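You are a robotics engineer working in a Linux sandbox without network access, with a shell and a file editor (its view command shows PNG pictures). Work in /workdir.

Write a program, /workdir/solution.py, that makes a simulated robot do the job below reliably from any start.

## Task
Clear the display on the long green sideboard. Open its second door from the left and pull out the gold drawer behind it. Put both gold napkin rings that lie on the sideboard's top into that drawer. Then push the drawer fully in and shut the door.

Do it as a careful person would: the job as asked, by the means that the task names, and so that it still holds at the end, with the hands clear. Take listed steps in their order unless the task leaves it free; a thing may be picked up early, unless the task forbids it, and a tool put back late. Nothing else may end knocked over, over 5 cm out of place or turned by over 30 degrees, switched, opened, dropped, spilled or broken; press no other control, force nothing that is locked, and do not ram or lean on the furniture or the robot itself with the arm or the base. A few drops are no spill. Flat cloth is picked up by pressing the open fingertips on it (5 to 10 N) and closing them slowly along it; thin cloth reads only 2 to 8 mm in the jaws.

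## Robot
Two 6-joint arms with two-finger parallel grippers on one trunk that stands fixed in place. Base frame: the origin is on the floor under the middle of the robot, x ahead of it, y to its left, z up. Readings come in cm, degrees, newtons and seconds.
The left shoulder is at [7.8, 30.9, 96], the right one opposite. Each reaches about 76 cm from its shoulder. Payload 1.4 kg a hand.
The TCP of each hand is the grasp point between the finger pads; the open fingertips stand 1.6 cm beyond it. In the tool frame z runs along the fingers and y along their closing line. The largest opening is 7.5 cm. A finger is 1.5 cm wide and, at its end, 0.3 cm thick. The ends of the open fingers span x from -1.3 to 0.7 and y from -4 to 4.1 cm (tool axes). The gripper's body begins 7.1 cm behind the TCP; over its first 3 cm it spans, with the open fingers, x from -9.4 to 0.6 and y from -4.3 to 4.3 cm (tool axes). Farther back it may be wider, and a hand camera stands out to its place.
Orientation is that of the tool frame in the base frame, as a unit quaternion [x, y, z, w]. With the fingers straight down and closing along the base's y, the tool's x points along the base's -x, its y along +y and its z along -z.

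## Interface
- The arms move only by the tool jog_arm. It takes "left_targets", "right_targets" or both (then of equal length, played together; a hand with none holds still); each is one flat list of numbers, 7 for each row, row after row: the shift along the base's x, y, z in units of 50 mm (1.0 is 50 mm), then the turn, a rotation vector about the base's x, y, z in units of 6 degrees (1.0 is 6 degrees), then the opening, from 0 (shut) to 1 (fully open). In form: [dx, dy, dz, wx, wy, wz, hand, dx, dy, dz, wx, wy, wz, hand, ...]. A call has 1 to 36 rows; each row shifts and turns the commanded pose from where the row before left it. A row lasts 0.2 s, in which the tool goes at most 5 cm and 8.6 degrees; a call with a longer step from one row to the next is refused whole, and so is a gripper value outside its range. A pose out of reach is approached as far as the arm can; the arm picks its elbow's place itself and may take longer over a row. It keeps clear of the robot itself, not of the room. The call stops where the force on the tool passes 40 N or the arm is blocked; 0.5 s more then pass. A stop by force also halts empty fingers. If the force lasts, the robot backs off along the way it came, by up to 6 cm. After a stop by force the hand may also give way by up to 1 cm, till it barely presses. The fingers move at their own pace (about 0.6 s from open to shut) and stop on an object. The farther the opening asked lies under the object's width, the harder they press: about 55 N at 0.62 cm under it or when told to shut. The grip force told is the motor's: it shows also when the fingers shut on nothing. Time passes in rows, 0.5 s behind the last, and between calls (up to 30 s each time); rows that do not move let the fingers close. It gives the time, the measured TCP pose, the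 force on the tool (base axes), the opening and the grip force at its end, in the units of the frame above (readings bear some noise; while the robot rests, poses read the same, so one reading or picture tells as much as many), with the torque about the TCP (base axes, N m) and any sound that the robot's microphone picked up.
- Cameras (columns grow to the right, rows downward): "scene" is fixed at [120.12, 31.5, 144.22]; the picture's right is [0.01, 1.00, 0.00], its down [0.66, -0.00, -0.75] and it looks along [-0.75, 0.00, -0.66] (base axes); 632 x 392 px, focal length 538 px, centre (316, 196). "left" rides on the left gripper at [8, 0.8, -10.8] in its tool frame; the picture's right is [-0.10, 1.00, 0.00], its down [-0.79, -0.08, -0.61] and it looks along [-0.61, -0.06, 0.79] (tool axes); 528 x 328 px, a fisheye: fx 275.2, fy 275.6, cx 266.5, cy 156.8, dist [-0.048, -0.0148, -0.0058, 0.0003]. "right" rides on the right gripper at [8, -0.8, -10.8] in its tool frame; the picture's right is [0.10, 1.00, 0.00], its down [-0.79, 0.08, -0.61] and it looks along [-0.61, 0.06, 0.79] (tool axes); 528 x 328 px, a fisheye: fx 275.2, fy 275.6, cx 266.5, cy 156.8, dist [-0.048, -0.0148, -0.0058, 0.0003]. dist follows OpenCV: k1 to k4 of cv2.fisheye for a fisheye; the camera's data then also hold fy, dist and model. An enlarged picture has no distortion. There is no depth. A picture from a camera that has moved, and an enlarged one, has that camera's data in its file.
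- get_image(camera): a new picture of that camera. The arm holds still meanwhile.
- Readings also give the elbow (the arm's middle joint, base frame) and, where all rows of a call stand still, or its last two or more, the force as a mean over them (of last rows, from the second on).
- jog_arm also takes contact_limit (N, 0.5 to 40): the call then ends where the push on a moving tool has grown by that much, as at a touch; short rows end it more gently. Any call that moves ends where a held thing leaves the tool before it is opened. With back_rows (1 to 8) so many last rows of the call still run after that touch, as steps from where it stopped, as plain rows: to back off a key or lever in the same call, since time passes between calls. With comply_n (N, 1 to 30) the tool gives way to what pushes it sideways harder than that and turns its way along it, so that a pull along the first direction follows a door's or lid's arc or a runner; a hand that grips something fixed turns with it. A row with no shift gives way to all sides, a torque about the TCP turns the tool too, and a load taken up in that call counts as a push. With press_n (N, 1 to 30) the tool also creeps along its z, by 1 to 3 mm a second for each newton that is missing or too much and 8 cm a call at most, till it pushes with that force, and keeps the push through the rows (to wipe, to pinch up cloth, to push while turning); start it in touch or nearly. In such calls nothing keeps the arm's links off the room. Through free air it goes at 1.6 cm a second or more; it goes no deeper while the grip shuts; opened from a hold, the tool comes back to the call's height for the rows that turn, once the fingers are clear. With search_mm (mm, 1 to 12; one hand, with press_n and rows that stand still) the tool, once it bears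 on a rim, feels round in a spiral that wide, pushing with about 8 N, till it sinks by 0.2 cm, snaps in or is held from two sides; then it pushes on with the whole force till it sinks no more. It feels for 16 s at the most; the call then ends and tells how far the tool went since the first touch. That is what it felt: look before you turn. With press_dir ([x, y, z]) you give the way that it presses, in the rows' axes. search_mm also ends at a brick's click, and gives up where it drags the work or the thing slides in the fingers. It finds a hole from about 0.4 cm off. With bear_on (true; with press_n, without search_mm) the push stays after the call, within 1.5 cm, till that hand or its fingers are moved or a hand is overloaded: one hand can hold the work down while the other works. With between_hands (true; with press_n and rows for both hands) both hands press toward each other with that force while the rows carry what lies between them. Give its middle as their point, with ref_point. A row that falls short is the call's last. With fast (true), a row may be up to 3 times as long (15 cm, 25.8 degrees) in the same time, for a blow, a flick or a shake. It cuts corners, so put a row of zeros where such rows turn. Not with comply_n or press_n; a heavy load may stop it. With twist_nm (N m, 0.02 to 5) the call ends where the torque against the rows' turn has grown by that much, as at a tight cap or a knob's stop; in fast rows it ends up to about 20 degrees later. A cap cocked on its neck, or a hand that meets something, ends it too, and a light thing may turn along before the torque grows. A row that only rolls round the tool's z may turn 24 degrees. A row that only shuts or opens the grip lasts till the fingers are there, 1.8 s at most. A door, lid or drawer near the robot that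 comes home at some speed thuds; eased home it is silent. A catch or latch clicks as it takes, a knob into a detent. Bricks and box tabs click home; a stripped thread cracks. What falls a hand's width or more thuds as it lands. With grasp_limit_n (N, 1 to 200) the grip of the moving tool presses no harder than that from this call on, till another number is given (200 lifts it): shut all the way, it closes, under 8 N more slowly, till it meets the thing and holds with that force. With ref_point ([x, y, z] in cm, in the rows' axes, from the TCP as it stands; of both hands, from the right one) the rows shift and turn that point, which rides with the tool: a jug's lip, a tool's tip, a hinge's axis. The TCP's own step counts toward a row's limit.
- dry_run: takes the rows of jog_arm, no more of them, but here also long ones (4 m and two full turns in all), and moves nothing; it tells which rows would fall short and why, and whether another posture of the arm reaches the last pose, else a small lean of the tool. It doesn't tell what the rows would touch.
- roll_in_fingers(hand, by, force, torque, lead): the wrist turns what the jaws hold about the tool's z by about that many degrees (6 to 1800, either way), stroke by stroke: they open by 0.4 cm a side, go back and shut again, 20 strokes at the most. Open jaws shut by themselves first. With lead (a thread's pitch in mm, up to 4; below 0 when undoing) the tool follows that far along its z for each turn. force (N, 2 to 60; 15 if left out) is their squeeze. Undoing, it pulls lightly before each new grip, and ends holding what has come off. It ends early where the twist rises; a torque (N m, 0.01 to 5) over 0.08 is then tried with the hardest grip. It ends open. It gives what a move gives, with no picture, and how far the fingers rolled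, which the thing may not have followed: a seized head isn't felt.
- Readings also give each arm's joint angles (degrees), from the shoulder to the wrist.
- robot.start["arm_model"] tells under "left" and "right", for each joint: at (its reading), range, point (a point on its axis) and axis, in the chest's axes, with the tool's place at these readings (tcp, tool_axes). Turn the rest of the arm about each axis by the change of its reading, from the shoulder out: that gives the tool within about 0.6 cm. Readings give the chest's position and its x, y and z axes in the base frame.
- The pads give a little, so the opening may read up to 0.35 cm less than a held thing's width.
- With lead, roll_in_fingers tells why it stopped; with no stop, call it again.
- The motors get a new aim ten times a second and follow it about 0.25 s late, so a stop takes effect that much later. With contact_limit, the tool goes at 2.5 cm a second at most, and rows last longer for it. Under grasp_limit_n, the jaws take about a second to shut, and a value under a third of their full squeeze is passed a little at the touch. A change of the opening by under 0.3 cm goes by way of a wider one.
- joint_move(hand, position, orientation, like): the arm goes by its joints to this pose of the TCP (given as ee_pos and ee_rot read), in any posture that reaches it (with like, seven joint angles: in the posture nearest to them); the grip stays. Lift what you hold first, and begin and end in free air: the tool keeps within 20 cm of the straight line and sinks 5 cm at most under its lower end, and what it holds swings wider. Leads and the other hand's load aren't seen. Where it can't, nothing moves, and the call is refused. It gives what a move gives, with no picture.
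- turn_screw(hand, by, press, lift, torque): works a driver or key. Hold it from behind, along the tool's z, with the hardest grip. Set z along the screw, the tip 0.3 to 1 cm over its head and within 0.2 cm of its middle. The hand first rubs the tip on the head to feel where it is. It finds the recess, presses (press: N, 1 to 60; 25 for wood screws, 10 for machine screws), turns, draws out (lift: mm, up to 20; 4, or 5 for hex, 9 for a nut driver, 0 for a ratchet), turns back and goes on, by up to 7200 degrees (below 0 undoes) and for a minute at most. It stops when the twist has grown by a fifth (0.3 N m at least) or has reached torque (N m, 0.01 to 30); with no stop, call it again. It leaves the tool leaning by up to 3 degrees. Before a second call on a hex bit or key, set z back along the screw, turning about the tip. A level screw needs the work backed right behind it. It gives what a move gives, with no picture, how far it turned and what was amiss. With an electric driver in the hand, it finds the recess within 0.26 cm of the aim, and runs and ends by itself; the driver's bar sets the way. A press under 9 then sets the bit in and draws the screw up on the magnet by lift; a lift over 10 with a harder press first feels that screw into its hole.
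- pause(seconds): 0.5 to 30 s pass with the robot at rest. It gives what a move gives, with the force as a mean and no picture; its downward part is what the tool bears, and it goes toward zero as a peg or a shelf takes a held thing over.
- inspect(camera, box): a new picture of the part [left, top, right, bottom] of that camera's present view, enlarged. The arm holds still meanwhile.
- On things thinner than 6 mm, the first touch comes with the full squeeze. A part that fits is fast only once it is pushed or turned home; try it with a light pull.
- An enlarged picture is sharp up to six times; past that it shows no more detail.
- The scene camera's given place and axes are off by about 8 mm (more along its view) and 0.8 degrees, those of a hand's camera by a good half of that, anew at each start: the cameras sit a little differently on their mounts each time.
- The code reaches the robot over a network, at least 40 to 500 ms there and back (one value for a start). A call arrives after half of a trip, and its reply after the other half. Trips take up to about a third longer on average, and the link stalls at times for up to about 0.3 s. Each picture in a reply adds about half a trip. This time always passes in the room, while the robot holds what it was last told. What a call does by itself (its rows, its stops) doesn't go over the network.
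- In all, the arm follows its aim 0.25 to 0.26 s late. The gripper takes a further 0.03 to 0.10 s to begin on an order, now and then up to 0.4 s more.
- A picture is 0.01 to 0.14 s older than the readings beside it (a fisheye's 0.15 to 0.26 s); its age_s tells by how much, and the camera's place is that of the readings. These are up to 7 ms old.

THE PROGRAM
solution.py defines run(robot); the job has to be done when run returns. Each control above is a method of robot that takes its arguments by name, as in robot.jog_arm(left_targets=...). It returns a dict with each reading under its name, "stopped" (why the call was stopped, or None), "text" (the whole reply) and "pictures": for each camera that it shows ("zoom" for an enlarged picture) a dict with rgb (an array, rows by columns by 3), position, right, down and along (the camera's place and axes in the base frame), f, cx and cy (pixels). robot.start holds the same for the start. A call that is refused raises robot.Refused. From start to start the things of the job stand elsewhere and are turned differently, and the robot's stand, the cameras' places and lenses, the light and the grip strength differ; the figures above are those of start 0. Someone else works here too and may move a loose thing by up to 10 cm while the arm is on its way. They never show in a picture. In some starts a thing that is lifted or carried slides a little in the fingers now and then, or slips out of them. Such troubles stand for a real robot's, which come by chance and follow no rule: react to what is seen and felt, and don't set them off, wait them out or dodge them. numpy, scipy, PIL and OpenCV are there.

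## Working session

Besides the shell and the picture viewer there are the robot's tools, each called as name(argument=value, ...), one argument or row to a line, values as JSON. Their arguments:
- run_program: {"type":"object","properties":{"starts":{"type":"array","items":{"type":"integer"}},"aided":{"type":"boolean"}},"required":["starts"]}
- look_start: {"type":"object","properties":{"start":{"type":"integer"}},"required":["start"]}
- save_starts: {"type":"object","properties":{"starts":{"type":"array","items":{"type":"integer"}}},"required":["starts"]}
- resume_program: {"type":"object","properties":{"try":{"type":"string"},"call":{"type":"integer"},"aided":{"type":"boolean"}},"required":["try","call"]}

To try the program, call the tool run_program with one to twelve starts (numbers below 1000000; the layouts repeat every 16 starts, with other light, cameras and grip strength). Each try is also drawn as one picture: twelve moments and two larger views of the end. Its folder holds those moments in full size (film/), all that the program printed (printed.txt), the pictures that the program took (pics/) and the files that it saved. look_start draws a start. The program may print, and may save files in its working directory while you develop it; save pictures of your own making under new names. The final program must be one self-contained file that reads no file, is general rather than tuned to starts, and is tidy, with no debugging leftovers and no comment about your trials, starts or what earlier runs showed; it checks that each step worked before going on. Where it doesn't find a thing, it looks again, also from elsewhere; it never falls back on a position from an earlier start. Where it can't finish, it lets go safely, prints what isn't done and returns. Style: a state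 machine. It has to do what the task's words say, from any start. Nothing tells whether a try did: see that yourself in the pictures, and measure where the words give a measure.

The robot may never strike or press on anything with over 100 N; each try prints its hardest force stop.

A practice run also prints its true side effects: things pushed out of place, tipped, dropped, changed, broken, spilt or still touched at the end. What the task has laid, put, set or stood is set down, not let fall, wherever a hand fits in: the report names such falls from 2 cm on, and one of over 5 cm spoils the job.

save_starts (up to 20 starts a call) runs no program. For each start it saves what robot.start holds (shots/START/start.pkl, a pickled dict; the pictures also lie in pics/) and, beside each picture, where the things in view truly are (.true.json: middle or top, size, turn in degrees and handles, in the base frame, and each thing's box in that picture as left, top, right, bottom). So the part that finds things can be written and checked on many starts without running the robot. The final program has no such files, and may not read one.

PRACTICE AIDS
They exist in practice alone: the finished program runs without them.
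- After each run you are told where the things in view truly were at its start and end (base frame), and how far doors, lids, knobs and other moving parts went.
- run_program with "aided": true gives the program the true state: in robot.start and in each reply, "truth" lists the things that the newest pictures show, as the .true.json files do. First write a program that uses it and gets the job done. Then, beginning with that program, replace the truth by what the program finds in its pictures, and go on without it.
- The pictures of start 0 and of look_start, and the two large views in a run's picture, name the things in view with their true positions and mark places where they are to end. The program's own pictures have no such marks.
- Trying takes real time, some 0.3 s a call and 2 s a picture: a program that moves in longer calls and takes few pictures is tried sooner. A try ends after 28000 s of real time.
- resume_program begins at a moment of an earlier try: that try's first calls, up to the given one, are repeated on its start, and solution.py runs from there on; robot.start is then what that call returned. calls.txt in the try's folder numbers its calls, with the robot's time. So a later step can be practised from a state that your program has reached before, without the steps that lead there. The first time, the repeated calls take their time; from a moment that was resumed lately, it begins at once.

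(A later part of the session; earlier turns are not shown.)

```bash
cd /workdir; cat src/b_arm.py
```

```text
# ---------------------------------------------------------------- arms

class Arm:
    """One arm: its kinematics, the planning of its moves and the calls that carry them out."""

    def __init__(self, robot, room, name):
        self.robot, self.room, self.name = robot, room, name
        self.side = 1 if name == "left" else -1
        self.foot = np.array([6.0, 30.0 * self.side, SHOULDER_Z])
        self.home = np.array([10.0 if self.side > 0 else -55.0, -10.0, 102.0, 72.0, 0.0, 0.0])
        self.other, self.parked = None, False
        self.random = np.random.default_rng(0)
        self.read(robot.start)
        self.opening = self.width
        self.forget_command()

    # kinematics

    def solve(self, position, axes):
        """Joint angles for tool poses; the elbow's is negative where a pose is out of reach."""
        wrist = position - axes @ WRIST_TO_TCP - self.foot
        yaw = np.degrees(np.arctan2(wrist[..., 1], wrist[..., 0]))
        out, across = heading(yaw), heading(yaw + 90)
        x, z = axes[..., 0], axes[..., 2]
        bend = np.clip(dot(z, across), -0.9999, 0.9999)
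        link = unit(z - bend[..., None] * across + 1e-9)
        level_x = np.cross(across, link)
        roll = np.degrees(np.arctan2(dot(x, np.cross(z, level_x)), dot(x, level_x)))
        joint = wrist - WRIST_LINK * link
        reach, rise = dot(joint, out) - SHOULDER_OUT, joint[..., 2]
        cos = (reach ** 2 + rise ** 2 - UPPER_ARM ** 2 - FOREARM ** 2) / (2 * UPPER_ARM * FOREARM)
        elbow = np.arccos(np.clip(cos, -1, 1))
        shoulder = np.degrees(np.arctan2(reach, rise) - np.arctan2(
            FOREARM * np.sin(elbow), UPPER_ARM + FOREARM * np.cos(elbow)))
        elbow = np.degrees(elbow) - 100 * np.maximum(cos - 1, 0)
        pitch = np.degrees(np.arctan2(dot(link, out), link[..., 2])) % 360
        return vectors(yaw, shoulder, elbow, pitch - shoulder - elbow - ELBOW_OFFSET,
                       np.degrees(np.arcsin(bend)), roll)

    def place(self, joints):
        """The tool's position and axes, and spheres that fill the arm's links."""
        yaw, shoulder, elbow, pitch, bend, roll = np.moveaxis(joints, -1, 0)
        out, across = heading(yaw), heading(yaw + 90)

        def mix(a, b, angle):
            angle = np.radians(angle)[..., None]
            return a * np.cos(angle) + b * np.sin(angle)

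        start = self.foot + SHOULDER_OUT * out
        middle = start + UPPER_ARM * mix(UP, out, shoulder)
        end = middle + FOREARM * mix(UP, out, shoulder + elbow)
        link = mix(UP, out, shoulder + elbow + pitch + ELBOW_OFFSET)
        wrist, level_x, z = end + WRIST_LINK * link, np.cross(across, link), mix(link, across, bend)
        x = mix(level_x, np.cross(z, level_x), roll)
        axes = np.stack([x, np.cross(z, x), z], -1)
        links = [start + (middle - start) * t for t in (0.5, 0.75, 1.0)]
        links += [middle + (end - middle) * t for t in (0.25, 0.5, 0.75, 1.0)] + [wrist - 4 * level_x]
        return wrist + axes @ WRIST_TO_TCP, axes, np.stack(links, -2)

    def spheres(self, joints, opening):
        position, axes, links = self.place(joints)
        hand = hand_spheres(opening, self.side)
        centres = position[..., None, :] + hand[:, :3] @ np.swapaxes(axes, -1, -2)
        return np.concatenate([centres, links], -2), np.r_[hand[:, 3], np.full(links.shape[-2], 3.8)]

    @property
    def joints(self):
        return self.solve(self.position, self.axes)

    def bearing(self, point):
        offset = point - self.foot
        return np.degrees(np.arctan2(offset[..., 1], offset[..., 0]))

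    def within_reach(self, positions, axes):
        """The positions, drawn toward the shoulder where they would stretch the elbow nearly straight."""
        for _ in range(40):
            stretched = self.solve(positions, axes)[:, 2:3] < 14
            if not stretched.any():
                break
            positions = positions - 0.1 * stretched * unit(positions - self.foot)
        return positions

    # planning

    def clearance(self, joints, opening, other_joints, touch=()):
        """The least gap to anything; the fingers' front half may meet what touch names."""
        centres, radii = self.spheres(joints, opening)
        others = zip(*(part[-13:] for part in self.other.spheres(other_joints, 0.0)))
        solids = self.room.solids() + [("arm", x, y, 0, 0, 0, r + 2, z - r - 2, z + r + 2)
                                       for (x, y, z), r in others]
        gaps = distances(centres, solids) - radii[:, None].astype(np.float32)
        front = np.flatnonzero(finger_spheres(opening)[:, 2] > -3.5)
        for k, solid in enumerate(solids):
            if solid[0] in touch:
                gaps[..., front, k] = np.inf
        return gaps.min((-1, -2))

    def strain(self, position, axes, opening, touch=()):
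        """A cost for each pose that grows near joint limits and obstacles; inf if it is unusable."""
        joints = self.solve(position, axes)
        margin = np.minimum(joints - JOINT_LOW, JOINT_HIGH - joints)
        usable = (margin > [3, 3, 8, 3, 8, 3]).all(-1)
        cost = np.full(usable.shape, np.inf)
        if usable.any():
            gap = self.clearance(joints[usable], opening, self.other.home, touch)
            limits = (np.maximum([15, 15, 35, 15, 30, 15] - margin[usable], 0) ** 2).sum(-1) / 150
            cost[usable] = np.where(gap > 0.2, limits + np.maximum(3.0 - gap, 0) ** 2, np.inf)
        return cost

    def route(self, goal, opening):
        """A smooth way through free air to these joint angles, as tool poses."""
        start = self.joints
        t = (1 - np.cos(np.linspace(0, np.pi, 41))) / 2
        line = start + t[:, None] * (goal - start)
        waves = np.sin(np.pi * t[:, None] * [1, 2, 3])
        ends = self.clearance(line[[0, -1]], opening, self.other.joints)
        wanted = np.minimum(5.0, np.minimum(ends[0] + 25 * t, ends[1] + 25 * (1 - t)))

        def judge(bows):
            ways = line + waves @ bows
            gaps = self.clearance(ways, opening, self.other.joints)
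            strides = np.linalg.norm(np.diff(self.place(ways)[0], axis=1), axis=-1)
            between = (gaps[:, 1:] + gaps[:, :-1] - strides) / 2       # the least that lies between two poses
            gaps[:, 1:] = np.minimum(gaps[:, 1:], between + 1.5)
            beyond = np.maximum(np.maximum(JOINT_LOW + 5 - ways, ways - JOINT_HIGH + 5), 0)
            length = np.linalg.norm(np.diff(ways, axis=1) * [1, 1, 1, 0.5, 0.5, 0.3], axis=-1).sum(1)
            lack = np.maximum(wanted - gaps, 0)
            return length + 6 * (lack ** 2).sum(1) + 3 * beyond.sum((1, 2)), lack.max(1), gaps.min(1)

        bow = np.zeros((3, 6))
        _, lack, gap = (value[0] for value in judge(bow[None]))
        for spread in np.geomspace(28, 5, 12) if lack > 0.5 else ():
            shrink, scatter = self.random.random((2, 40, 1, 1))
            changes = self.random.normal(size=(40, 3, 6)) * spread * scatter * [[1.0], [0.5], [0.3]]
            bows = bow * (1 - 0.4 * shrink) + changes
            bows[0] = bow
            cost, lacks, gaps = judge(bows)
            bow, lack, gap = (value[cost.argmin()] for value in (bows, lacks, gaps))
        if gap < min(1.0, ends.min() - 0.5):
            raise Trouble(f"the {self.name} arm has no free way")
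        return self.place(line + waves @ bow)[:2]

    # moving

    def read(self, reply):
        self.position = np.array(reply[self.name + "_ee_pos"], float)
        self.axes = Rotation.from_quat(reply[self.name + "_ee_rot"]).as_matrix()
        self.force = np.array(reply[self.name + "_contact_force"], float)
        self.width = reply[self.name + "_width"]

    def forget_command(self):
        self.command, self.command_axes = self.position.copy(), self.axes.copy()
        self.trim = np.zeros(3)

    def send(self, rows, **options):
        """Play rows of (shift, turn); gives the reason if the robot stopped them."""
        for first in range(0, len(rows), 36):
            part = rows[first:first + 36]
            flat = [float(v) for shift, turn in part
                    for v in (*shift / 5, *turn / 6, min(self.opening / FULL_OPENING, 1.0))]
            try:
                reply = self.robot.jog_arm(**{self.name + "_targets": flat}, **options)
            except self.robot.Refused as refusal:
                raise Trouble(f"a move was refused ({refusal})")
            self.read(reply)
            self.other.read(reply)
            for shift, turn in part:
                self.command = self.command + shift
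                self.command_axes = Rotation.from_rotvec(np.radians(turn)).as_matrix() @ self.command_axes
            astray = np.linalg.norm(self.position - self.command) > 5
            if reply["stopped"] or astray or "now the measured" in reply["text"] or "out of reach" in reply["text"]:
                self.forget_command()
                return reply["stopped"] or "fell short"
        return None

    def follow(self, positions, axes, speed=12.0, **options):
        """Take the tool through these poses at so many cm a second."""
        positions = np.vstack([self.command, np.reshape(positions, (-1, 3)) + self.trim])
        turns = Rotation.from_matrix(np.concatenate(
            [self.command_axes[None], np.broadcast_to(axes, (len(positions) - 1, 3, 3))]))
        swings = (turns[1:] * turns[:-1].inv()).as_rotvec()
        need = np.maximum(np.linalg.norm(np.diff(positions, axis=0), axis=1) / (0.2 * speed),
                          np.degrees(np.linalg.norm(swings, axis=1)) / min(7.0, 2.0 + 0.4 * speed))
        clock = np.r_[0.0, np.cumsum(need + 1e-6)]
        at = np.interp(np.linspace(0, clock[-1], int(np.ceil(clock[-1])) + 1), clock, np.arange(len(clock)))
        leg = np.minimum(at.astype(int), len(swings) - 1)
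        share = (at - leg)[:, None]
        places = positions[leg] + share * (positions[leg + 1] - positions[leg])
        poses = Rotation.from_rotvec(share * swings[leg]) * turns[leg]
        places[1:] = self.within_reach(places, poses.as_matrix())[1:]
        self.parked = False
        return self.send(list(zip(np.diff(places, axis=0),
                                  np.degrees((poses[1:] * poses[:-1].inv()).as_rotvec()))), **options)

    def move(self, positions, axes=None, speed=12.0, **options):
        """Like follow, for a move on which nothing should be met."""
        stopped = self.follow(positions, self.command_axes if axes is None else axes, speed, **options)
        nearly = np.linalg.norm(self.position - np.reshape(positions, (-1, 3))[-1]) < 2.5
        if stopped and not (stopped == "fell short" and nearly):
            raise Trouble(f"the {self.name} arm was stopped ({stopped})")

    def settle(self, position, within=0.3, tries=3):
        """Make up for the joints' give until the tool is read at this place."""
        for _ in range(tries):
            miss = position - self.position
            if np.linalg.norm(miss) < within:
                break
            self.trim = np.clip(self.command - position + 0.9 * miss, -2.5, 2.5)
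            self.move(position, speed=6.0)

    def creep(self, position, axes):
        """Go straight to a place in short steps that each make up for the joints' give, or until a touch."""
        steps, touches = int(np.linalg.norm(position - self.position) / 0.9) + 1, 0
        for goal in [*np.linspace(self.position, position, steps + 1)[1:], position, position, position]:
            if touches == 2 or np.linalg.norm(position - self.position) < 0.35:
                break
            self.trim = np.clip(self.command - self.position, -2.5, 2.5)
            touches += bool(self.follow(goal, axes, 1.5, contact_limit=20))

    def grip(self, opening):
        self.opening = opening
        self.send([(np.zeros(3), np.zeros(3))] * 3)
        return self.width

    def retreat(self):
        """Draw the tool out of a tight place, along the straight way that is freest."""
        if self.clearance(self.joints, self.opening, self.other.joints) > 2.5:
            return
        back, inward = -self.axes[:, 2], -heading(self.bearing(self.position))
        ways = 7.0 * unit(np.array([back, back + UP, UP, 3 * UP + inward, UP + inward]))
        joints = self.solve(self.position + ways[:, None] * np.array([[0.3], [0.6], [1.0]]), self.axes)
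        beyond = np.maximum(np.maximum(JOINT_LOW + 3 - joints, joints - JOINT_HIGH + 3), 0).sum((1, 2))
        gaps = np.minimum(self.clearance(joints, self.opening, self.other.joints), 4.0).sum(1)
        self.trim = np.zeros(3)
        self.follow(self.position + ways[(gaps - beyond).argmax()], self.axes, 6.0)

    def travel(self, position, axes, opening):
        """Go through free air to a pose, with the other arm out of the way."""
        self.other.park()
        self.go(self.solve(position, axes), opening)

    def go(self, joints, opening):
        positions, axes = self.route(joints, max(opening, self.opening))
        self.opening = opening
        fading = np.linspace(1, 0, len(positions))[:, None] * (self.command - self.position)
        self.trim = np.zeros(3)
        self.move((positions + fading)[1:], axes[1:], speed=18.0)

    def park(self):
        """Fold the arm over its own side of the trunk."""
        if not self.parked:
            self.go(self.home, self.opening)
            self.parked = True


def cheapest_chain(costs, joints, stiffness):
    """One option for each step, with the least sum of costs and changes of posture.

    The chain ends early where no option of a step can be used. Gives the options and the sum.
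    """
    total, links, kept = None, [], []
    for cost, posture in zip(costs, joints):
        options = np.argsort(cost)[:400]
        options = options[np.isfinite(cost[options])]
        if not len(options):
            break
        if total is None:
            total = cost[options]
        else:
            change = ((posture[options][:, None] - before[None]) ** 2).sum(-1)
            through = total + np.where(change < 40.0 ** 2, stiffness * change, np.inf)
            if not np.isfinite(through).any():
                break
            links.append(through.argmin(1))
            total = through.min(1) + cost[options]
        kept.append(options)
        before = posture[options]
    if total is None:
        return [], np.inf
    chain = [total.argmin()]
    for link in reversed(links):
        chain.insert(0, link[chain[0]])
    return [options[k] for options, k in zip(kept, chain)], total.min()
```

```bash
cd /workdir; cat src/c_view.py src/c_eyes.py
```

```text
# ---------------------------------------------------------------- pictures

class View:
    """A picture with its camera's data, and the features that things are told apart by."""

    def __init__(self, picture):
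        self.position = np.array(picture["position"], float)
        self.axes = np.array([picture[key] for key in ("right", "down", "along")], float).T
        self.focal = np.array([picture["f"], picture.get("fy", picture["f"])])
        self.centre = np.array([picture["cx"], picture["cy"]])
        self.lens = picture["dist"] if picture.get("model") == "fisheye" else None
        logs = cv2.GaussianBlur(np.log(np.asarray(picture["rgb"], np.float32) + 8), (0, 0), 0.8)
        self.colours = red, green, blue = np.moveaxis(logs, -1, 0)
        self.light = (red + green) / 2
        self.gold = self.light - blue
        self.pale = (red + blue) / 2 - green + 0.1 * self.light

    def project(self, points):
        x, y, z = np.moveaxis((points - self.position) @ self.axes, -1, 0)
        off = np.hypot(x, y) + 1e-9
        angle = np.minimum(np.arctan2(off, z), 1.45)
        if self.lens is None:
            radius = np.tan(angle)
        else:
            radius = np.where(angle < 1.0, angle * np.polyval([*self.lens[::-1], 1.0], angle ** 2), 9.0)
        return self.centre + self.focal * vectors(x, y) * (radius / off)[..., None]

    def frame(self, point):
        """Rows: two directions across the line of sight to the point, and that line."""
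        sight = unit(point - self.position)
        across = unit(np.cross(self.axes[:, 1], sight))
        return np.stack([across, np.cross(sight, across), sight], -2)

    def at_height(self, point, z):
        """The point slid along its line of sight to this height."""
        return self.position + (point - self.position) * (z - self.position[2]) / (point[2] - self.position[2])

    def angle_between(self, a, b):
        return np.arccos(unit(a - self.position) @ unit(b - self.position))

    def sample(self, image, points):
        return pixel_values(image, self.project(points))

    def blobs(self, image, centres, radius, least, most=6):
        """The centres at which a thing of this radius stands out in the image, strongest first."""
        around = circle(radius, 12)[:, :2] @ self.frame(centres)[:, :2]
        core, middle, outside = (self.sample(image, centres[:, None] + size * around) for size in (0.25, 0.55, 1.5))
        contrast = np.nan_to_num((core + middle).mean(1) / 2 - np.sort(outside, 1)[:, 7])
        found = []
        while len(found) < most and contrast.max() > least:
            found.append(centres[contrast.argmax()])
            apart = np.linalg.norm((centres - found[-1]) @ self.frame(found[-1])[:2].T, axis=1)
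            contrast[apart < 1.3 * radius] = 0.0
        return found

    def outline(self, shape, count=48):
        """Points along the silhouette of a convex shape, and its outward normals in the picture."""
        pixels = self.project(shape)
        hull = cv2.convexHull(pixels.astype(np.float32), returnPoints=False)[:, 0]
        loop = np.r_[hull, hull[0]]
        sides = np.diff(pixels[loop], axis=0) + 1e-9
        length = np.r_[0.0, np.cumsum(np.linalg.norm(sides, axis=1))]
        at = (np.arange(count) + 0.5) / count * length[-1]
        points = vectors(*(np.interp(at, length, shape[loop, k]) for k in range(3)))
        return points, unit(sides[np.searchsorted(length, at) - 1])[:, ::-1] * [1, -1]

    def fit(self, image, shapes, reach, contrast, depth=0.15):
        """The shift that lays the shapes' outlines on a fall of the image's value, and how well (0 to 1).

        It is sought within reach across the line of sight, and within that share of the range along it.
        """
        shift = np.zeros(3)
        steps = vectors(*grid(np.linspace(-1, 1, 9), np.linspace(-1, 1, 9), np.linspace(-1, 1, 5 if depth else 1)))
        for level in range(5):
            points, normals = map(np.concatenate, zip(*(self.outline(shape + shift) for shape in shapes)))
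            middle = points.mean(0)
            distance = np.linalg.norm(middle - self.position)
            span = np.array([reach, reach, depth * distance]) * np.array([0.45, 0.45, 0.55]) ** level
            shifts = (steps * span) @ self.frame(middle)
            pixels = self.project(points + shifts[:, None])
            gap = normals * max(1.5, self.focal[0] / distance * max(span[0] / 4, 0.1))
            fall = np.nan_to_num(pixel_values(image, pixels - gap) - pixel_values(image, pixels + gap))
            scores = np.tanh(fall / contrast).mean(1)
            shift += shifts[scores.argmax()]
        return shift, scores.max()

    def fit_fingers(self, arm):
        """How well this hand's fingers show (0 to 1), and by them its camera's offset in the tool frame."""
        corners = np.array([(FINGER_OUTLINE + [0, arm.width / 2, 0]) * [1, side, 1] for side in (-1, 1)])
        corners = arm.position + corners @ arm.axes.T
        sides, counts = np.diff(corners, axis=1), [10, 5, 1, 10, 10]
        shares = np.concatenate([(np.arange(count) + 0.5) / count for count in counts])[:, None]
        starts, sides = (np.repeat(part, counts, axis=1) for part in (corners[:, :-1], sides))
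        points = starts + shares * sides
        normals = unit(self.project(points + 0.05 * sides) - self.project(points))[..., ::-1] * [1, -1]
        steps = vectors(*grid(np.linspace(-1.3, 1.3, 11), np.linspace(-1.3, 1.3, 11), np.linspace(-2, 2, 9)))
        offset = np.zeros(3)
        for level in range(5):
            offsets = offset + 0.4 ** level * steps @ self.axes.T
            pixels, gap = self.project(points - offsets[:, None, None]), normals * max(1.3, 4 * 0.5 ** level)
            change = np.nan_to_num([pixel_values(image, pixels + gap) - pixel_values(image, pixels - gap)
                                    for image in self.colours])
            scores = np.tanh(np.sqrt(change.mean(0) ** 2 + 9 * change.var(0)) / 0.3).mean((1, 2))
            offset = offsets[scores.argmax()]
        return scores.max(), offset @ arm.axes


def pixel_values(image, pixels):
    return ndimage.map_coordinates(image, [pixels[..., 1], pixels[..., 0]], order=1, cval=np.nan)


def circle(radius, count=24):
    return radius * heading(np.arange(count) * 360.0 / count)


def patch(reach, step):
    side = np.arange(-reach, reach + step / 2, step)
    return vectors(*grid(side, side), 0.0)


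def pull_shape(u):
    profile = [(3.05, 74.1), (0.8, 74.1), (0.0, 73.9), (-0.45, 73.5), (-0.45, 73.3), (3.05, 73.9)]
    return np.array([(u + side * PULL_WIDTH / 2, n, z) for side in (-1, 1) for n, z in profile])


def ring_shape(axis):
    """The part of a ring that shows its colour; its very rim blends with what lies behind."""
    across = Rotation.align_vectors([axis], [UP])[0].apply(circle(RING_RADIUS))
    return 0.94 * np.concatenate([across + end * RING_HEIGHT * axis for end in (-0.5, 0.5)])


def ball_shape(radius):
    return np.concatenate([circle(radius * np.cos(a)) + radius * np.sin(a) * UP for a in np.linspace(-1.45, 1.45, 12)])


def obelisk_shape():
    return np.array([(x * half, y * half, z) for z, half in ((0.0, 2.2), (1.0, 2.2), (7.8, 0.8), (9.0, 0.05))
                     for x in (-1, 1) for y in (-1, 1)])


def pull_pairs(view):
    """Where two bright pulls seem to stand side by side on dark doors, as (origin, yaw)."""
    cell = 0.5
    x, y = np.meshgrid(np.arange(-20, 105, cell), np.arange(-115, 115, cell), indexing="ij")
    places = vectors(x, y, DOOR_TOP_Z)
    light, gold = (cv2.GaussianBlur(view.sample(image, places), (5, 5), 1.0) for image in (view.light, view.gold))
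    spots = np.argwhere(light - ndimage.minimum_filter(np.nan_to_num(light, nan=9.0), 13) > 0.7)
    spots = spots[gold[tuple(spots.T)] > np.nanmedian(gold)]
    pulls = [(0.0, 1.3, 0), (-PULL_SPACING, 1.3, 0)]
    doors = [(u, n, 0) for u in (4.0, -PULL_SPACING / 2, -PULL_SPACING - 4) for n in (1.0, -2.0)]
    doors += [(0.0, -2.5, 0), (-PULL_SPACING, -2.5, 0)]
    tops = [(u, 10.0, 0) for u in (-15, -4, 8)]
    yaws = np.arange(0.0, 360.0, 7.5)
    strength = np.zeros((len(yaws), len(spots)))
    for k, yaw in enumerate(yaws):
        cells = spots[:, None] + turned(np.array(pulls + doors + tops) - pulls[0], yaw)[:, :2] / cell
        values = np.nan_to_num(pixel_values(light.T, cells), nan=np.nanmedian(light))
        dark = values[:, 2:10].max(1)
        strength[k] = np.minimum(values[:, :2].min(1) - dark, 2 * (np.median(values[:, 10:], 1) - dark))
    found = []
    while len(found) < 3 and len(spots) and strength.max() > 0.3:
        k, best = np.unravel_index(strength.argmax(), strength.shape)
        origin = places[tuple(spots[best])] * [1, 1, 0] - turned(pulls[0], yaws[k])
        found.append((origin, yaws[k]))
        strength[:, np.linalg.norm(spots - spots[best], axis=1) * cell < 12] = 0.0
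    return found


def fit_edge(view, origin, yaw, sweep):
    """The heading of the top's front edge, sought within sweep of yaw, and how well it shows (0 to 1)."""
    u, offset, spread = np.arange(-50.0, 100.0, 1.5), 0.0, 2.0
    for _ in range(4):
        turns, offsets = grid(np.linspace(-sweep, sweep, 17), np.linspace(-spread, spread, 13))
        top, front = (view.sample(view.light, origin + turned(
            vectors(u, TOP_EDGE_N + offset + offsets[:, None] + side * max(spread / 3, 0.4), TOP_Z),
            yaw + turns[:, None])) for side in (1, -1))
        scores = np.nan_to_num(np.tanh((top - front) / 0.6)).sum(1)
        best = scores.argmax()
        yaw, offset, sweep, spread = yaw + turns[best], offset + offsets[best], sweep / 3, spread / 2.5
    return yaw, scores[best] / max(np.isfinite(top[best]).sum(), 20)


class Eyes:
    """Takes pictures and finds the things of the job in them."""

    def __init__(self, robot, room, arms):
        self.robot, self.room, self.arms = robot, room, arms
        self.scene_origin = None
        self.mounts = {arm.name: (0.0, np.zeros(3)) for arm in arms}    # how sure; the camera's offset

    # taking pictures

    def view(self, camera):
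        """A new picture, with its camera put right: a hand's by the fingers, the scene's by the sideboard."""
        reply = self.robot.pause(seconds=0.5)
        view = View(self.robot.get_image(camera=camera)["pictures"][camera])
        if camera == "scene" and self.scene_origin is not None:
            view.position += self.room.origin - self.scene_origin
        for arm in self.arms:
            arm.read(reply)
            if arm.name == camera:
                if self.mounts[camera][0] < 0.85 and arm.width > 4:
                    self.mounts[camera] = max(self.mounts[camera], view.fit_fingers(arm), key=lambda fit: fit[0])
                view.position += arm.axes @ self.mounts[camera][1]
        return view

    def look_at(self, point, facing=None):
        """Bring a hand's camera over the point, if it can be done looking the way that facing gives."""
        swing, tilt, distance = grid(np.arange(-75, 76, 15), np.arange(0, 51, 10), [24, 29, 35])
        plans = []
        for arm in self.arms:
            yaw = arm.bearing(point) + swing
            axes = aim(yaw, tilt)
            eye = point - distance[:, None] * (axes @ CLEAR_SIGHT)
            position = eye - axes @ CAMERA
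            cost = np.where(self.room.in_sight(eye, point), arm.strain(position, axes, FULL_OPENING), np.inf)
            cost += (tilt / 15) ** 2 + ((distance - 29) / 6) ** 2 + 6 * arm.parked
            cost += np.linalg.norm(arm.solve(position, axes) - arm.joints, axis=1) / 40
            if facing is not None:
                cost += 5 * (1 - np.cos(np.radians(yaw - facing)))
            plans.append((cost.min(), arm, position[cost.argmin()], axes[cost.argmin()]))
        cost, arm, position, axes = min(plans, key=lambda plan: plan[0])
        if not np.isfinite(cost):
            raise Trouble("no camera can be brought to look there")
        arm.travel(position, axes, FULL_OPENING)
        return self.view(arm.name)

    def looks_at(self, points, facing=None):
        for point in points:
            try:
                yield self.look_at(point, facing)
            except Trouble:
                continue

    def viewpoints(self):
        """Pictures of the top and the drawer from ever more places, the handiest first."""
        room = self.room
        for arm in self.arms:
            if not arm.parked:
                yield self.view(arm.name)
        yield self.view("scene")
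        for arm in self.arms:
            arm.park()
        yield self.view("scene")
        middle, along = room.drawer_middle(), heading(room.yaw)
        yield from self.looks_at([middle, *room.point([(u, 13.0, TOP_Z + 1) for u in (12, -10, 32)]),
                                  middle - 15 * along, middle + 15 * along,
                                  *room.point([(u, 26.0, TOP_Z + 1) for u in (0, -15)])], room.yaw + 90)

    # the furniture

    def fit_pull(self, view, origin, yaw, u=0.0):
        """Where the origin would have to be for a pull to lie as it is seen, and how well it shows."""
        shift, score = view.fit(view.light, [origin + turned(pull_shape(u), yaw)], 1.2, 0.5, 0.0)
        middle = turned(PULL + [u, 0, 0], yaw)
        return view.at_height(origin + middle + shift, PULL[2]) - middle, score

    def find_front(self, camera):
        """Find the sideboard by the edge of its top and its leftmost pair of pulls."""
        view, fronts = self.view(camera), []
        for origin, yaw in pull_pairs(view):
            yaw, edge = fit_edge(view, origin, yaw, 12.0)
            (origin, second), (again, first) = (self.fit_pull(view, origin, yaw, u) for u in (0.0, -PULL_SPACING))
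            near = min(gap_between(arm.foot, origin) for arm in self.arms) < 85
            if near and edge > 0.35 and min(first, second) > 0.65 and gap_between(origin, again) < 1.5:
                fronts.append((dot(origin, heading(yaw)), (origin + again) / 2, yaw))
        if fronts:
            _, self.room.origin, self.room.yaw = min(fronts, key=lambda front: front[0])
            self.scene_origin = self.room.origin if camera == "scene" else None
        return bool(fronts)

    def measure_pulls(self, arm):
        """How far the door's pull lies, to this hand, from where it was thought to be.

        Its range is told by how far from the first door's pull it shows.
        """
        room, view = self.room, self.view(arm.name)
        pulls = np.array([room.on_door(PULL, room.door), room.point(PULL - [PULL_SPACING, 0, 0])])
        shapes = room.on_door(pull_shape(0.0), room.door), room.point(pull_shape(-PULL_SPACING))
        fits = []
        for seed in view.blobs(view.light, pulls[0] + patch(7.0, 0.4) @ view.frame(pulls[0]), 1.6, 0.2, most=4):
            shifts, scores = zip(*(view.fit(view.light, [shape + seed - pulls[0]], 1.4, 0.8, 0.2) for shape in shapes))
            fits.append((min(scores), pulls + seed - pulls[0] + shifts))
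        score, seen = max(fits, key=lambda fit: fit[0], default=(0.0, None))
        if score < 0.55:
            raise Trouble("the door's pull is not seen")
        scale = view.angle_between(*(pulls - pulls[0] + seen[0])) / view.angle_between(*seen)
        return view.position + scale * (seen[0] - view.position) - pulls[0]

    def door_angle(self, view):
        """The door's angle by its pull, against the first door's pull where that shows; None if not seen."""
        room = self.room
        origin, yaw = room.origin, room.yaw
        first = room.point(PULL - [PULL_SPACING, 0, 0])
        for seed in view.blobs(view.light, first + patch(3.2, 0.4), 1.7, 0.3, most=1):
            seen, score = self.fit_pull(view, origin + seed - first, yaw, -PULL_SPACING)
            seen_yaw, edge = fit_edge(view, seen, yaw, 6.0)
            if score > 0.7 and edge > 0.35:
                origin, yaw = seen + PULL_SPACING * (heading(seen_yaw) - heading(yaw)), seen_yaw
        with supposing(room, origin=origin, yaw=yaw):
            def angle_of(point):
                u, n, _ = room.local(point) - HINGE
                return np.degrees(np.arctan2(-n, -u) - np.arctan2(HINGE[1] - PULL[1], HINGE[0]))

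            angles, outward = grid(np.arange(-2.0, 103.0, 0.5), np.arange(-3.0, 3.1, 0.5))
            fits = []
            for seed in view.blobs(view.light, room.on_door(PULL + vectors(outward, 0, 0), angles), 1.7, 0.08):
                facing = yaw + angle_of(seed)
                seen, score = self.fit_pull(view, seed - turned(PULL, facing), facing)
                pull = seen + turned(PULL, facing)
                if score > 0.5:
                    fits.append((score, angle_of(pull)))
        return max(fits)[1] if fits else None

    def measure_door(self):
        """The door's angle, looked for first where the door is thought to be."""
        room = self.room
        guesses = [room.door] + sorted([5.0, 25.0, 45.0, 65.0, 85.0], key=lambda angle: abs(angle - room.door))
        for view in self.looks_at(room.on_door(PULL, np.array(guesses))):
            angle = self.door_angle(view)
            if angle is not None:
                return angle
        raise Trouble("the door is not seen")

    def measure_knob(self, arm):
        """Where the drawer's knob is to this hand, in the sideboard's frame."""
        view, knob = self.view(arm.name), self.room.knob_at(self.room.drawer)
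        shine, fits = view.gold + 0.5 * view.light, []
        for seed in view.blobs(shine, knob + patch(4.0, 0.25) @ view.frame(knob), KNOB_RADIUS, 0.02, most=4):
            seed = seed + view.fit(shine, [seed + ball_shape(KNOB_RADIUS - 0.01)], 0.5, 0.5)[0]
            score = view.fit(view.gold, [seed + ball_shape(KNOB_RADIUS)], 0.1, 0.2, 0.03)[1]
            fits.append((score - 0.04 * np.linalg.norm(seed - knob), seed))
        score, knob = max(fits, key=lambda fit: fit[0], default=(0.0, None))
        if score < 0.45:
            raise Trouble("the drawer's knob is not seen")
        return self.room.local(knob)

    # loose things

    def top_places(self, height):
        room = self.room
        places = room.point(vectors(*grid(np.arange(-35, 50, 0.8), np.arange(TOP_EDGE_N, 36, 0.8)), TOP_Z + height))
        return places[distances(places, [s for s in room.solids() if s[0] in ("lamp", "bowl")]).min(1) > 1]

    def drawer_places(self, height):
        u, n = grid(np.arange(*DRAWER_U, 0.8), np.arange(DRAWER_FRONT_N - self.room.drawer + 1, 14, 0.8))
        return self.room.point(vectors(u, n, DRAWER_FLOOR_Z + height))

    def fit_ring(self, view, seed):
        """The ring at this place, with its score.

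        A flat ring mirrors what it stands on and looks darker than that; one on its side shines.
        """
        close = view.lens is not None
        shift, score = view.fit(view.gold, [seed + ring_shape(UP)], 1.6 if close else 1.0, 0.3, 0.15 * close)
        best = score, Ring(seed + shift, UP)
        around = circle(RING_RADIUS, 16)[:, :2] @ view.frame(seed)[:2]
        ring, ground = (np.ma.median(np.ma.masked_invalid(
            [view.sample(view.light, seed + shift + size * around) for size in sizes]))
            for sizes in ((0.3, 0.55, 0.8), (1.45, 1.8)))
        if close and score > 0.35 and ring > ground - 0.06:
            centre, yaw = view.at_height(seed + shift, seed[2] + 0.5), 90.0
            for turns in (np.arange(-90, 90, 22.5), (-8, 0, 8)):
                fits = [(*view.fit(view.gold, [centre + ring_shape(heading(yaw + turn))], 1.0, 0.3), yaw + turn)
                        for turn in turns]
                shift, lying, yaw = max(fits, key=lambda fit: fit[1])
            if lying > max(score + 0.07, 0.68):
                best = lying, Ring(centre + shift, heading(yaw))
        return best

    def rings_at(self, view, seeds, floor):
        """The rings that are seen at these places on a floor, as they lie to the camera."""
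        rings = []
        for score, ring in sorted((self.fit_ring(view, seed) for seed in seeds[:4]), key=lambda fit: -fit[0]):
            height = floor + half_height(ring.axis)
            if view.lens is None:
                ring = Ring(view.at_height(ring.centre, height), UP)
            placed = abs(ring.centre[2] - height) < 3.5 and self.room.floor_under(ring.centre) == floor
            if score > 0.55 and placed and all(
                    gap_between(ring.centre, view.at_height(other.centre, ring.centre[2])) > 3.2 for other in rings):
                rings.append(ring)
        return rings

    def rings_among(self, view, places):
        seeds = view.blobs(view.gold, places, RING_RADIUS, 0.12, most=8)
        seeds = [seed for seed in seeds if self.room.in_sight(view.position, seed + UP)]
        return self.rings_at(view, seeds, self.room.floor_under(places[0]))

    def measure_ring(self, arm, ring):
        """The ring as it lies to this hand, or None if it is no longer there."""
        room, view = self.room, self.view(arm.name)
        places = ring.centre + patch(3.5, 0.35) @ view.frame(ring.centre)
        seeds = view.blobs(view.gold, places, RING_RADIUS, 0.1, most=2)
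        near = [seen for seen in self.rings_at(view, seeds, room.floor_under(ring.centre))
                if gap_between(seen.centre, ring.centre) < 4.0]
        self.note_ornament(view)
        return min(near, key=lambda seen: gap_between(seen.centre, ring.centre), default=None)

    def note_ornament(self, view):
        room, fits = self.room, []
        for seed in view.blobs(view.pale, self.top_places(2.5), 2.6, 0.02, most=5):
            shape = seed - 2.5 * UP + turned(obelisk_shape(), room.yaw)
            shift, score = view.fit(view.pale, [shape], 1.5, 0.06, 0.0)
            if score > 0.65 and room.in_sight(view.position, seed):
                fits.append((score, view.at_height(seed + shift, seed[2])))
        if fits:
            room.ornaments = [max(fits, key=lambda fit: fit[0])[1]]

    def note_coasters(self, view):
        room = self.room
        for seed in view.blobs(view.pale, self.drawer_places(0.8), 4.0, 0.03, most=3):
            shift, score = view.fit(view.light, [seed + circle(4.6)], 1.5, 0.4, 0.0)
            if score > 0.5 and room.in_sight(view.position, seed):
                seed = view.at_height(seed + shift, seed[2])
                room.coasters = [other for other in room.coasters if gap_between(other, seed) > 7] + [seed]

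    def survey(self, view):
        """The rings that the view shows on the top and in the drawer; notes the other loose things too."""
        self.note_ornament(view)
        on_top = self.rings_among(view, self.top_places(RING_HEIGHT / 2))
        if self.room.drawer < 10:
            return on_top, []
        self.note_coasters(view)
        return on_top, self.rings_among(view, self.drawer_places(RING_HEIGHT / 2))
```

```bash
cd /workdir; cat dev/w_log.py; echo ------; cat dev/fake.py; echo -----; cat dev/chk.sh; echo ----; cat dev/resume.py; echo ----; cat dev/last.py; echo; echo ----; cat dev/pics.py; ls dev; ls runs | tail -30
```

```text
# ======== dev wrapper: logging
import pickle as _pk, time as _tm, traceback as _tb, builtins as _bi, copy as _cp
np.set_printoptions(precision=2, suppress=True, linewidth=200)
_LOG=[]
def _log(*a):
    with open('log.txt','a') as f: f.write(' '.join(map(str,a)).replace('array','').replace('np.float64','').replace('np.float32','')+'\n')
def print(*a): _log('!!',*a); _bi.print(*a)
def _plain(room):
    d=dict(vars(room)); d['rings']=[tuple(r) for r in room.rings]; d['stowed']=[tuple(r) for r in room.stowed]; return _cp.deepcopy(d)
class _Spy:
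    def __init__(s,r): s._r=r; s.start=r.start; s.Refused=getattr(r,'Refused',Exception); s.truth={}; s.last=r.start; s.n=0; s.label=''; s.take(r.start)
    def take(s,o):
        if 'left_ee_pos' in o: s.last=o
        for n in {t['name'] for t in o.get('truth',[]) or []}: s.truth[n]=[t for t in o['truth'] if t['name']==n]
    def __getattr__(s,k):
        f=getattr(s._r,k)
        def g(**kw):
            o=f(**kw); s.n+=1; s.take(o)
            if k=='jog_arm':
                a='left' if 'left_targets' in kw else 'right'
                ex=[l for l in o['text'].split('\n') if l and not l.startswith(('left_','right_','time','chest','left joints','right joints','stops so far'))]
                s.pending=(o,a,len(kw[a+'_targets'])//7,ex)
            if k in('get_image','inspect'):
                for c,p in o['pictures'].items():
                    d={kk:v for kk,v in p.items() if kk!='rgb'}
                    _pk.dump(dict(pic=d,png=cv2.imencode('.png',p['rgb'])[1],cam=kw['camera'],label=s.label,truth=o.get('truth'),alltruth=dict(s.truth),state={kk:v for kk,v in s.last.items() if kk not in('pictures','truth','text')},
                        room=_plain(_J.room),scene_origin=_J.eyes.scene_origin),open(f'v{s.n:03d}_{s.label}.pkl','wb'))
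            return o
        return g
_send=Arm.send
def _send2(s,rows,**kw):
    st=_send(s,rows,**kw); o,a,n,ex=s.robot.pending; r=s.room
    loc=(lambda p:r.local(p)) if r.origin is not None else (lambda p:p)
    _log(f"  #{s.robot.n} {o['time']:.0f}s {a[0]} n={len(rows)}",loc(s.position).round(1),'lag',turned(s.position-s.command,-r.yaw).round(1),'F',turned(s.force,-r.yaw).round(0),'w',s.width,'t%.0f'%np.degrees(np.arccos(-s.axes[2,2])),'e%.0f'%s.joints[2],[e[:330 if ("reach" in e or "passed" in e) else 60] for e in ex] or '')
    return st
Arm.send=_send2
def _true(s):
    tr=s.robot.truth; return [tr[n][0]['now'] for n in('second sideboard door','coaster drawer') if n in tr]
def _wrap(cls,name):
    f=getattr(cls,name)
    def g(s,*a,**k):
        t=_tm.process_time()
        if cls is Job: _log('==',name,f'#{s.robot.n}'); s.robot.label=name
        out='raised'
        try: out=f(s,*a,**k); return out
        finally:
            R=s.room
            if cls is Job: _log('   end',name,f'cpu {_tm.process_time()-t:.1f}','door %.1f drawer %.1f'%(R.door,R.drawer),'true',_true(s))
            elif name=='survey' and out!='raised':
                _log(f' -- survey #{s.robot.n}',[[(R.local(r.centre).round(1),'flat' if r.axis[2]>.5 else 'SIDE %.0f'%(np.degrees(np.arctan2(r.axis[1],r.axis[0]))-R.yaw)) for r in l] for l in out],'orn',[R.local(o)[:2].round() for o in R.ornaments],'co',[R.local(o)[:2].round() for o in R.coasters],'TRUE',[R.local(np.array(t['centre'])).round(1) for t in s.robot.truth.get('napkin ring',[])])
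            elif name=='measure_ring' and isinstance(out,Ring): _log(f' -- ring #{s.robot.n}',R.local(out.centre).round(1),out.axis.round(1),'orn',[R.local(o)[:2].round() for o in R.ornaments],'TRUE',[R.local(np.array(t['centre'])).round(1) for t in s.robot.truth.get('napkin ring',[])])
            else: _log(f' -- {name} #{s.robot.n}',out,_true(s) if name=='door_angle' else (R.origin,R.yaw) if name in('find_front','measure_pulls') else '')
    setattr(cls,name,g)
for _n in Job.STATES: _wrap(Job,_n)
for _n in 'find_front measure_pulls door_angle measure_knob survey measure_ring'.split(): _wrap(Eyes,_n)
def run(robot):
    global _J
    _J=Job(_Spy(robot))
    try: _J.run()
    except Exception: print(_tb.format_exc()[-900:])
------
# kinematic dry run of the planners with a perfect fake robot
import pickle,json,sys,time,numpy as np
src=''.join(open(f).read() for f in ['src/a_head.py','src/b_arm.py','src/c_view.py','src/c_eyes.py','src/d_job.py']); exec(src)
np.set_printoptions(precision=1, suppress=True, linewidth=200)
class Fake:
    Refused=RuntimeError
    def __init__(s,st): s.start=st; s.s={k:v for k,v in st.items()}; s.state=''; s.log=[]
    def jog_arm(s,**kw):
        a='left' if 'left_targets' in kw else 'right'; rows=np.reshape(kw[a+'_targets'],(-1,7)); arm=J.arms[a=='right']
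        p=np.array(s.s[a+'_ee_pos']);R=Rotation.from_quat(s.s[a+'_ee_rot']); Q=[]
        for r in rows:
            assert np.linalg.norm(r[:3])<=1 and np.linalg.norm(r[3:6])<=8.6/6
            p=p+5*r[:3];R=Rotation.from_rotvec(np.radians(6*r[3:6]))*R; Q.append(arm.solve(p,R.as_matrix()))
        Q=np.array(Q); m=np.minimum(Q-JOINT_LOW,JOINT_HIGH-Q).min(0)
        if (m<[1,1,3,1,1,1]).any(): print('     !! margin',s.state,a,m)
        w=rows[-1,6]*7.5
        if w==0: w={'pull_door_ajar':3.4,'pull_drawer':1.7,'pick_ring':4.3,'stow_ring':4.3}.get(s.state,0)
        s.s[a+'_ee_pos']=p;s.s[a+'_ee_rot']=R.as_quat();s.s[a+'_width']=w; s.log.append((a,Q[-1],R.as_matrix()))
        return dict(s.s,stopped=None,text='')
Real=Eyes
class Eyes(Real):
    def view(s,c): return None
    def find_front(s,c): s.room.origin=ORG*[1,1,0]+np.r_[RNG.normal(size=2)*NOISE,0]; s.room.yaw=YAW+RNG.normal()*NOISE; s.room.ornaments=list(ORN); return True
    def measure_pulls(s,arm): return np.zeros(3)
    def measure_ring(s,arm,ring): return ring
    def door_angle(s,v): return s.room.door
    def measure_knob(s,arm): return KNOB-[0,s.room.drawer if s.robot.state!='check_drawer_in' else 0,0]
    def survey(s,v):
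        if s.robot.state=='check_ring':
            k=np.argmin([np.linalg.norm(r.centre-J.picked) for r in RINGS]); RINGS[k]=Ring(s.room.stowed[-1].centre,UP)
        s.room.coasters=[s.room.point([u,17.8-s.room.drawer,64.4]) for u in (4.8,36.6)] if s.room.drawer>5 else []
        return [r for r in RINGS if r.centre[2]>75],[r for r in RINGS if r.centre[2]<75]
Job.press_home=staticmethod(lambda arm,position,axes,push: arm.follow(position,axes))
def wrap(n):
    f=getattr(Job,n)
    def g(s):
        s.robot.state=n; t=time.time(); s.robot.log=[]
        if n=='stow_ring': s.picked=s.busy.position
        try: return f(s)
        finally:
            L=s.robot.log
            if L and VERB and n!='find_sideboard': print(f'  {n:16s}',L[-1][0],f'{time.time()-t:.1f}s door {s.room.door:.0f} drawer {s.room.drawer:.0f} tilts',[int(np.degrees(np.arctan2(-l[2][2,0],-l[2][2,2]))) for l in L][-7:],'elbow min %.0f'%min(l[1][2] for l in L))
    setattr(Job,n,g)
for n in Job.STATES: wrap(n)
import os
VERB=int(os.environ.get('V',0)); NOISE=float(os.environ.get('N',0)); RNG=np.random.default_rng(int(os.environ.get('S',0)))
def setup(k):
    global ORG,YAW,RINGS,ORN
    st=pickle.load(open(f'shots/{k}/start.pkl','rb')); T={}
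    for c in ['scene','left','right']:
        for t in json.load(open(f'shots/{k}/pics/000_{c}.true.json'))['things']: T[(t['name'],tuple(t['centre']))]=t
    d=[t for t in T.values() if 'second' in t['name']][0]; ORG=np.array(d['handles'][0]); YAW=float(np.round(np.degrees(np.arctan2(*(np.array(d['pivot'])-ORG)[[1,0]]))/45)*45)
    RINGS=[Ring(np.array(t['centre']),UP) for t in T.values() if 'ring' in t['name']]; ORN=[np.array(t['centre']) for t in T.values() if 'obel' in t['name']]
    if k%16==10: ORN=[ORG*[1,1,0]+turned([-10,23,78.],YAW)]
    return st
if __name__=='__main__':
  for k in map(int,sys.argv[1:]):
    st=setup(k); print('start',k,end=' '); J=Job(Fake(st)); J.run()
-----
#!/bin/bash
# anomalies, state counts and last true ring heights
for r in "$@"; do echo "#### $r  $(grep '^== ' $r/log.txt | awk '{c[$2]++} END{for(k in c) if(c[k]>(k~/ring|check_door_open|pull_drawer/?(k=="find_rings"?3:2):1)) printf "%s:%d ",k,c[k]}') $(grep 'TRUE' $r/log.txt | tail -1 | sed -E 's/.*TRUE//; s/[()]//g; s/ +/ /g')"
grep -E "^!!|\['" $r/log.txt | grep -v "job is done" | sed -E "s/  +/ /g; s/\[ /[/g; s/ \]/]/g; s/stopped in row [0-9]+ \((left|right) hand\): //; s/the force on the tool //" | cut -c1-150; done
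----
# resume.py run call body.py : builds solution.py that restores the room of that moment and runs the body
import sys,glob,pickle,os,subprocess,numpy as np
r,n,body=sys.argv[1],int(sys.argv[2]),sys.argv[3]
f=[f for f in sorted(glob.glob(f'/workdir/runs/{r}/v*.pkl')) if int(os.path.basename(f)[1:4])<=n][-1]
d=pickle.load(open(f,'rb'))
s=f'''
from numpy import array
def run(robot):
    global _J
    _J=J=Job(_Spy(robot)); room=J.room; vars(room).update({d['room']!r})
    room.rings=[Ring(*x) for x in room.rings]; room.stowed=[Ring(*x) for x in room.stowed]
    J.eyes.scene_origin={d['scene_origin']!r}
    L,R=J.arms
    for a in J.arms: a.parked=bool(np.abs(a.joints-a.home).max()<8)
    try:
'''+''.join('        '+l for l in open(body))+'''
    except Exception: print(_tb.format_exc()[-900:])
'''
open('/tmp/extra.py','w').write(s); subprocess.run(['/workdir/dev/mk.sh','dev','/tmp/extra.py'])
----
# montage: each run's last hand picture of the open drawer, beside the film's last moment
import sys,glob,json,cv2,numpy as np
tiles=[]
for r in sys.argv[1:]:
    L=[(f,json.load(open(f))) for f in sorted(glob.glob(r+'/pics/*.json')) if 'true' not in f and 'scene' not in f]
    k=max(i for i,(f,j) in enumerate(L) if j['position'][2]<72)
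    while L[k][1]['position'][2]<72: k-=1
    a=cv2.resize(cv2.imread(L[k][0][:-5]+'.png'),(264,164),interpolation=cv2.INTER_AREA)
    b=cv2.resize(cv2.imread(sorted(glob.glob(r+'/film/*.png'))[-1]),(264,164),interpolation=cv2.INTER_AREA)
    t=np.hstack([a,b]); cv2.putText(t,r.split('start')[1],(3,14),0,0.5,(0,255,255),1); tiles.append(t)
while len(tiles)%3: tiles.append(0*tiles[0])
cv2.imwrite('v/a.png',np.vstack([np.hstack(tiles[i:i+3]) for i in range(0,len(tiles),3)]))

----
# montage of a run's own pictures: pics.py RUN COLS WIDTH from to
import sys,glob,cv2,numpy as np
r,cols,w,a,b=sys.argv[1],*map(int,sys.argv[2:6])
F=[f for f in sorted(glob.glob(r+'/pics/*.png')) if a<=int(f.split('/')[-1][:3])<=b]
T=[]
for f in F:
    t=cv2.resize(cv2.imread(f),(w,w*328//528),interpolation=cv2.INTER_AREA); cv2.putText(t,f.split('/')[-1][:-4],(3,14),0,0.5,(0,255,255),1); T.append(t)
while len(T)%cols: T.append(0*T[0])
cv2.imwrite(sys.argv[6] if len(sys.argv)>6 else 'v/a.png',np.vstack([np.hstack(T[i:i+cols]) for i in range(0,len(T),cols)]))
c_truth.py
chk.sh
crop.py
e1.py
e2.py
e3.py
e4.py
fake.py
final_1.py
final_2.py
last.py
lib0.py
m1.py
m2.py
m3.py
mk.sh
model.py
mont.py
part.sh
pics.py
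reach.py
resume.py
routes.pkl
show.py
sub.py
sum.sh
t1.py
t9.py
t_cal.py
t_env.py
t_f1.py
t_f2.py
t_f3.py
t_f4.py
t_f5.py
t_feat.py
t_feat2.py
t_feat3.py
t_front.py
t_hand.py
t_k2.py
t_knob.py
t_knob2.py
t_lamp.py
t_moved.py
t_obel.py
t_pull.py
t_ring.py
t_route.py
t_routes.py
t_surv.py
t_tip.py
t_top.py
view0.py
vis.py
w_log.py
x_lay.py
x_lay2.py
029_start8002
030_start123
030_start3022
031_start108072
031_start119081
031_start130090
031_start141099
031_start20000
031_start31009
031_start42018
031_start53027
031_start64036
031_start75045
031_start86054
031_start97063
032_start152108
032_start163117
032_start174126
032_start185135
032_start296010
032_start307017
032_start418023
032_start529011
032_start640012
032_start751021
032_start862030
032_start973039
033_start130090
033_start296010
033_start751021
```

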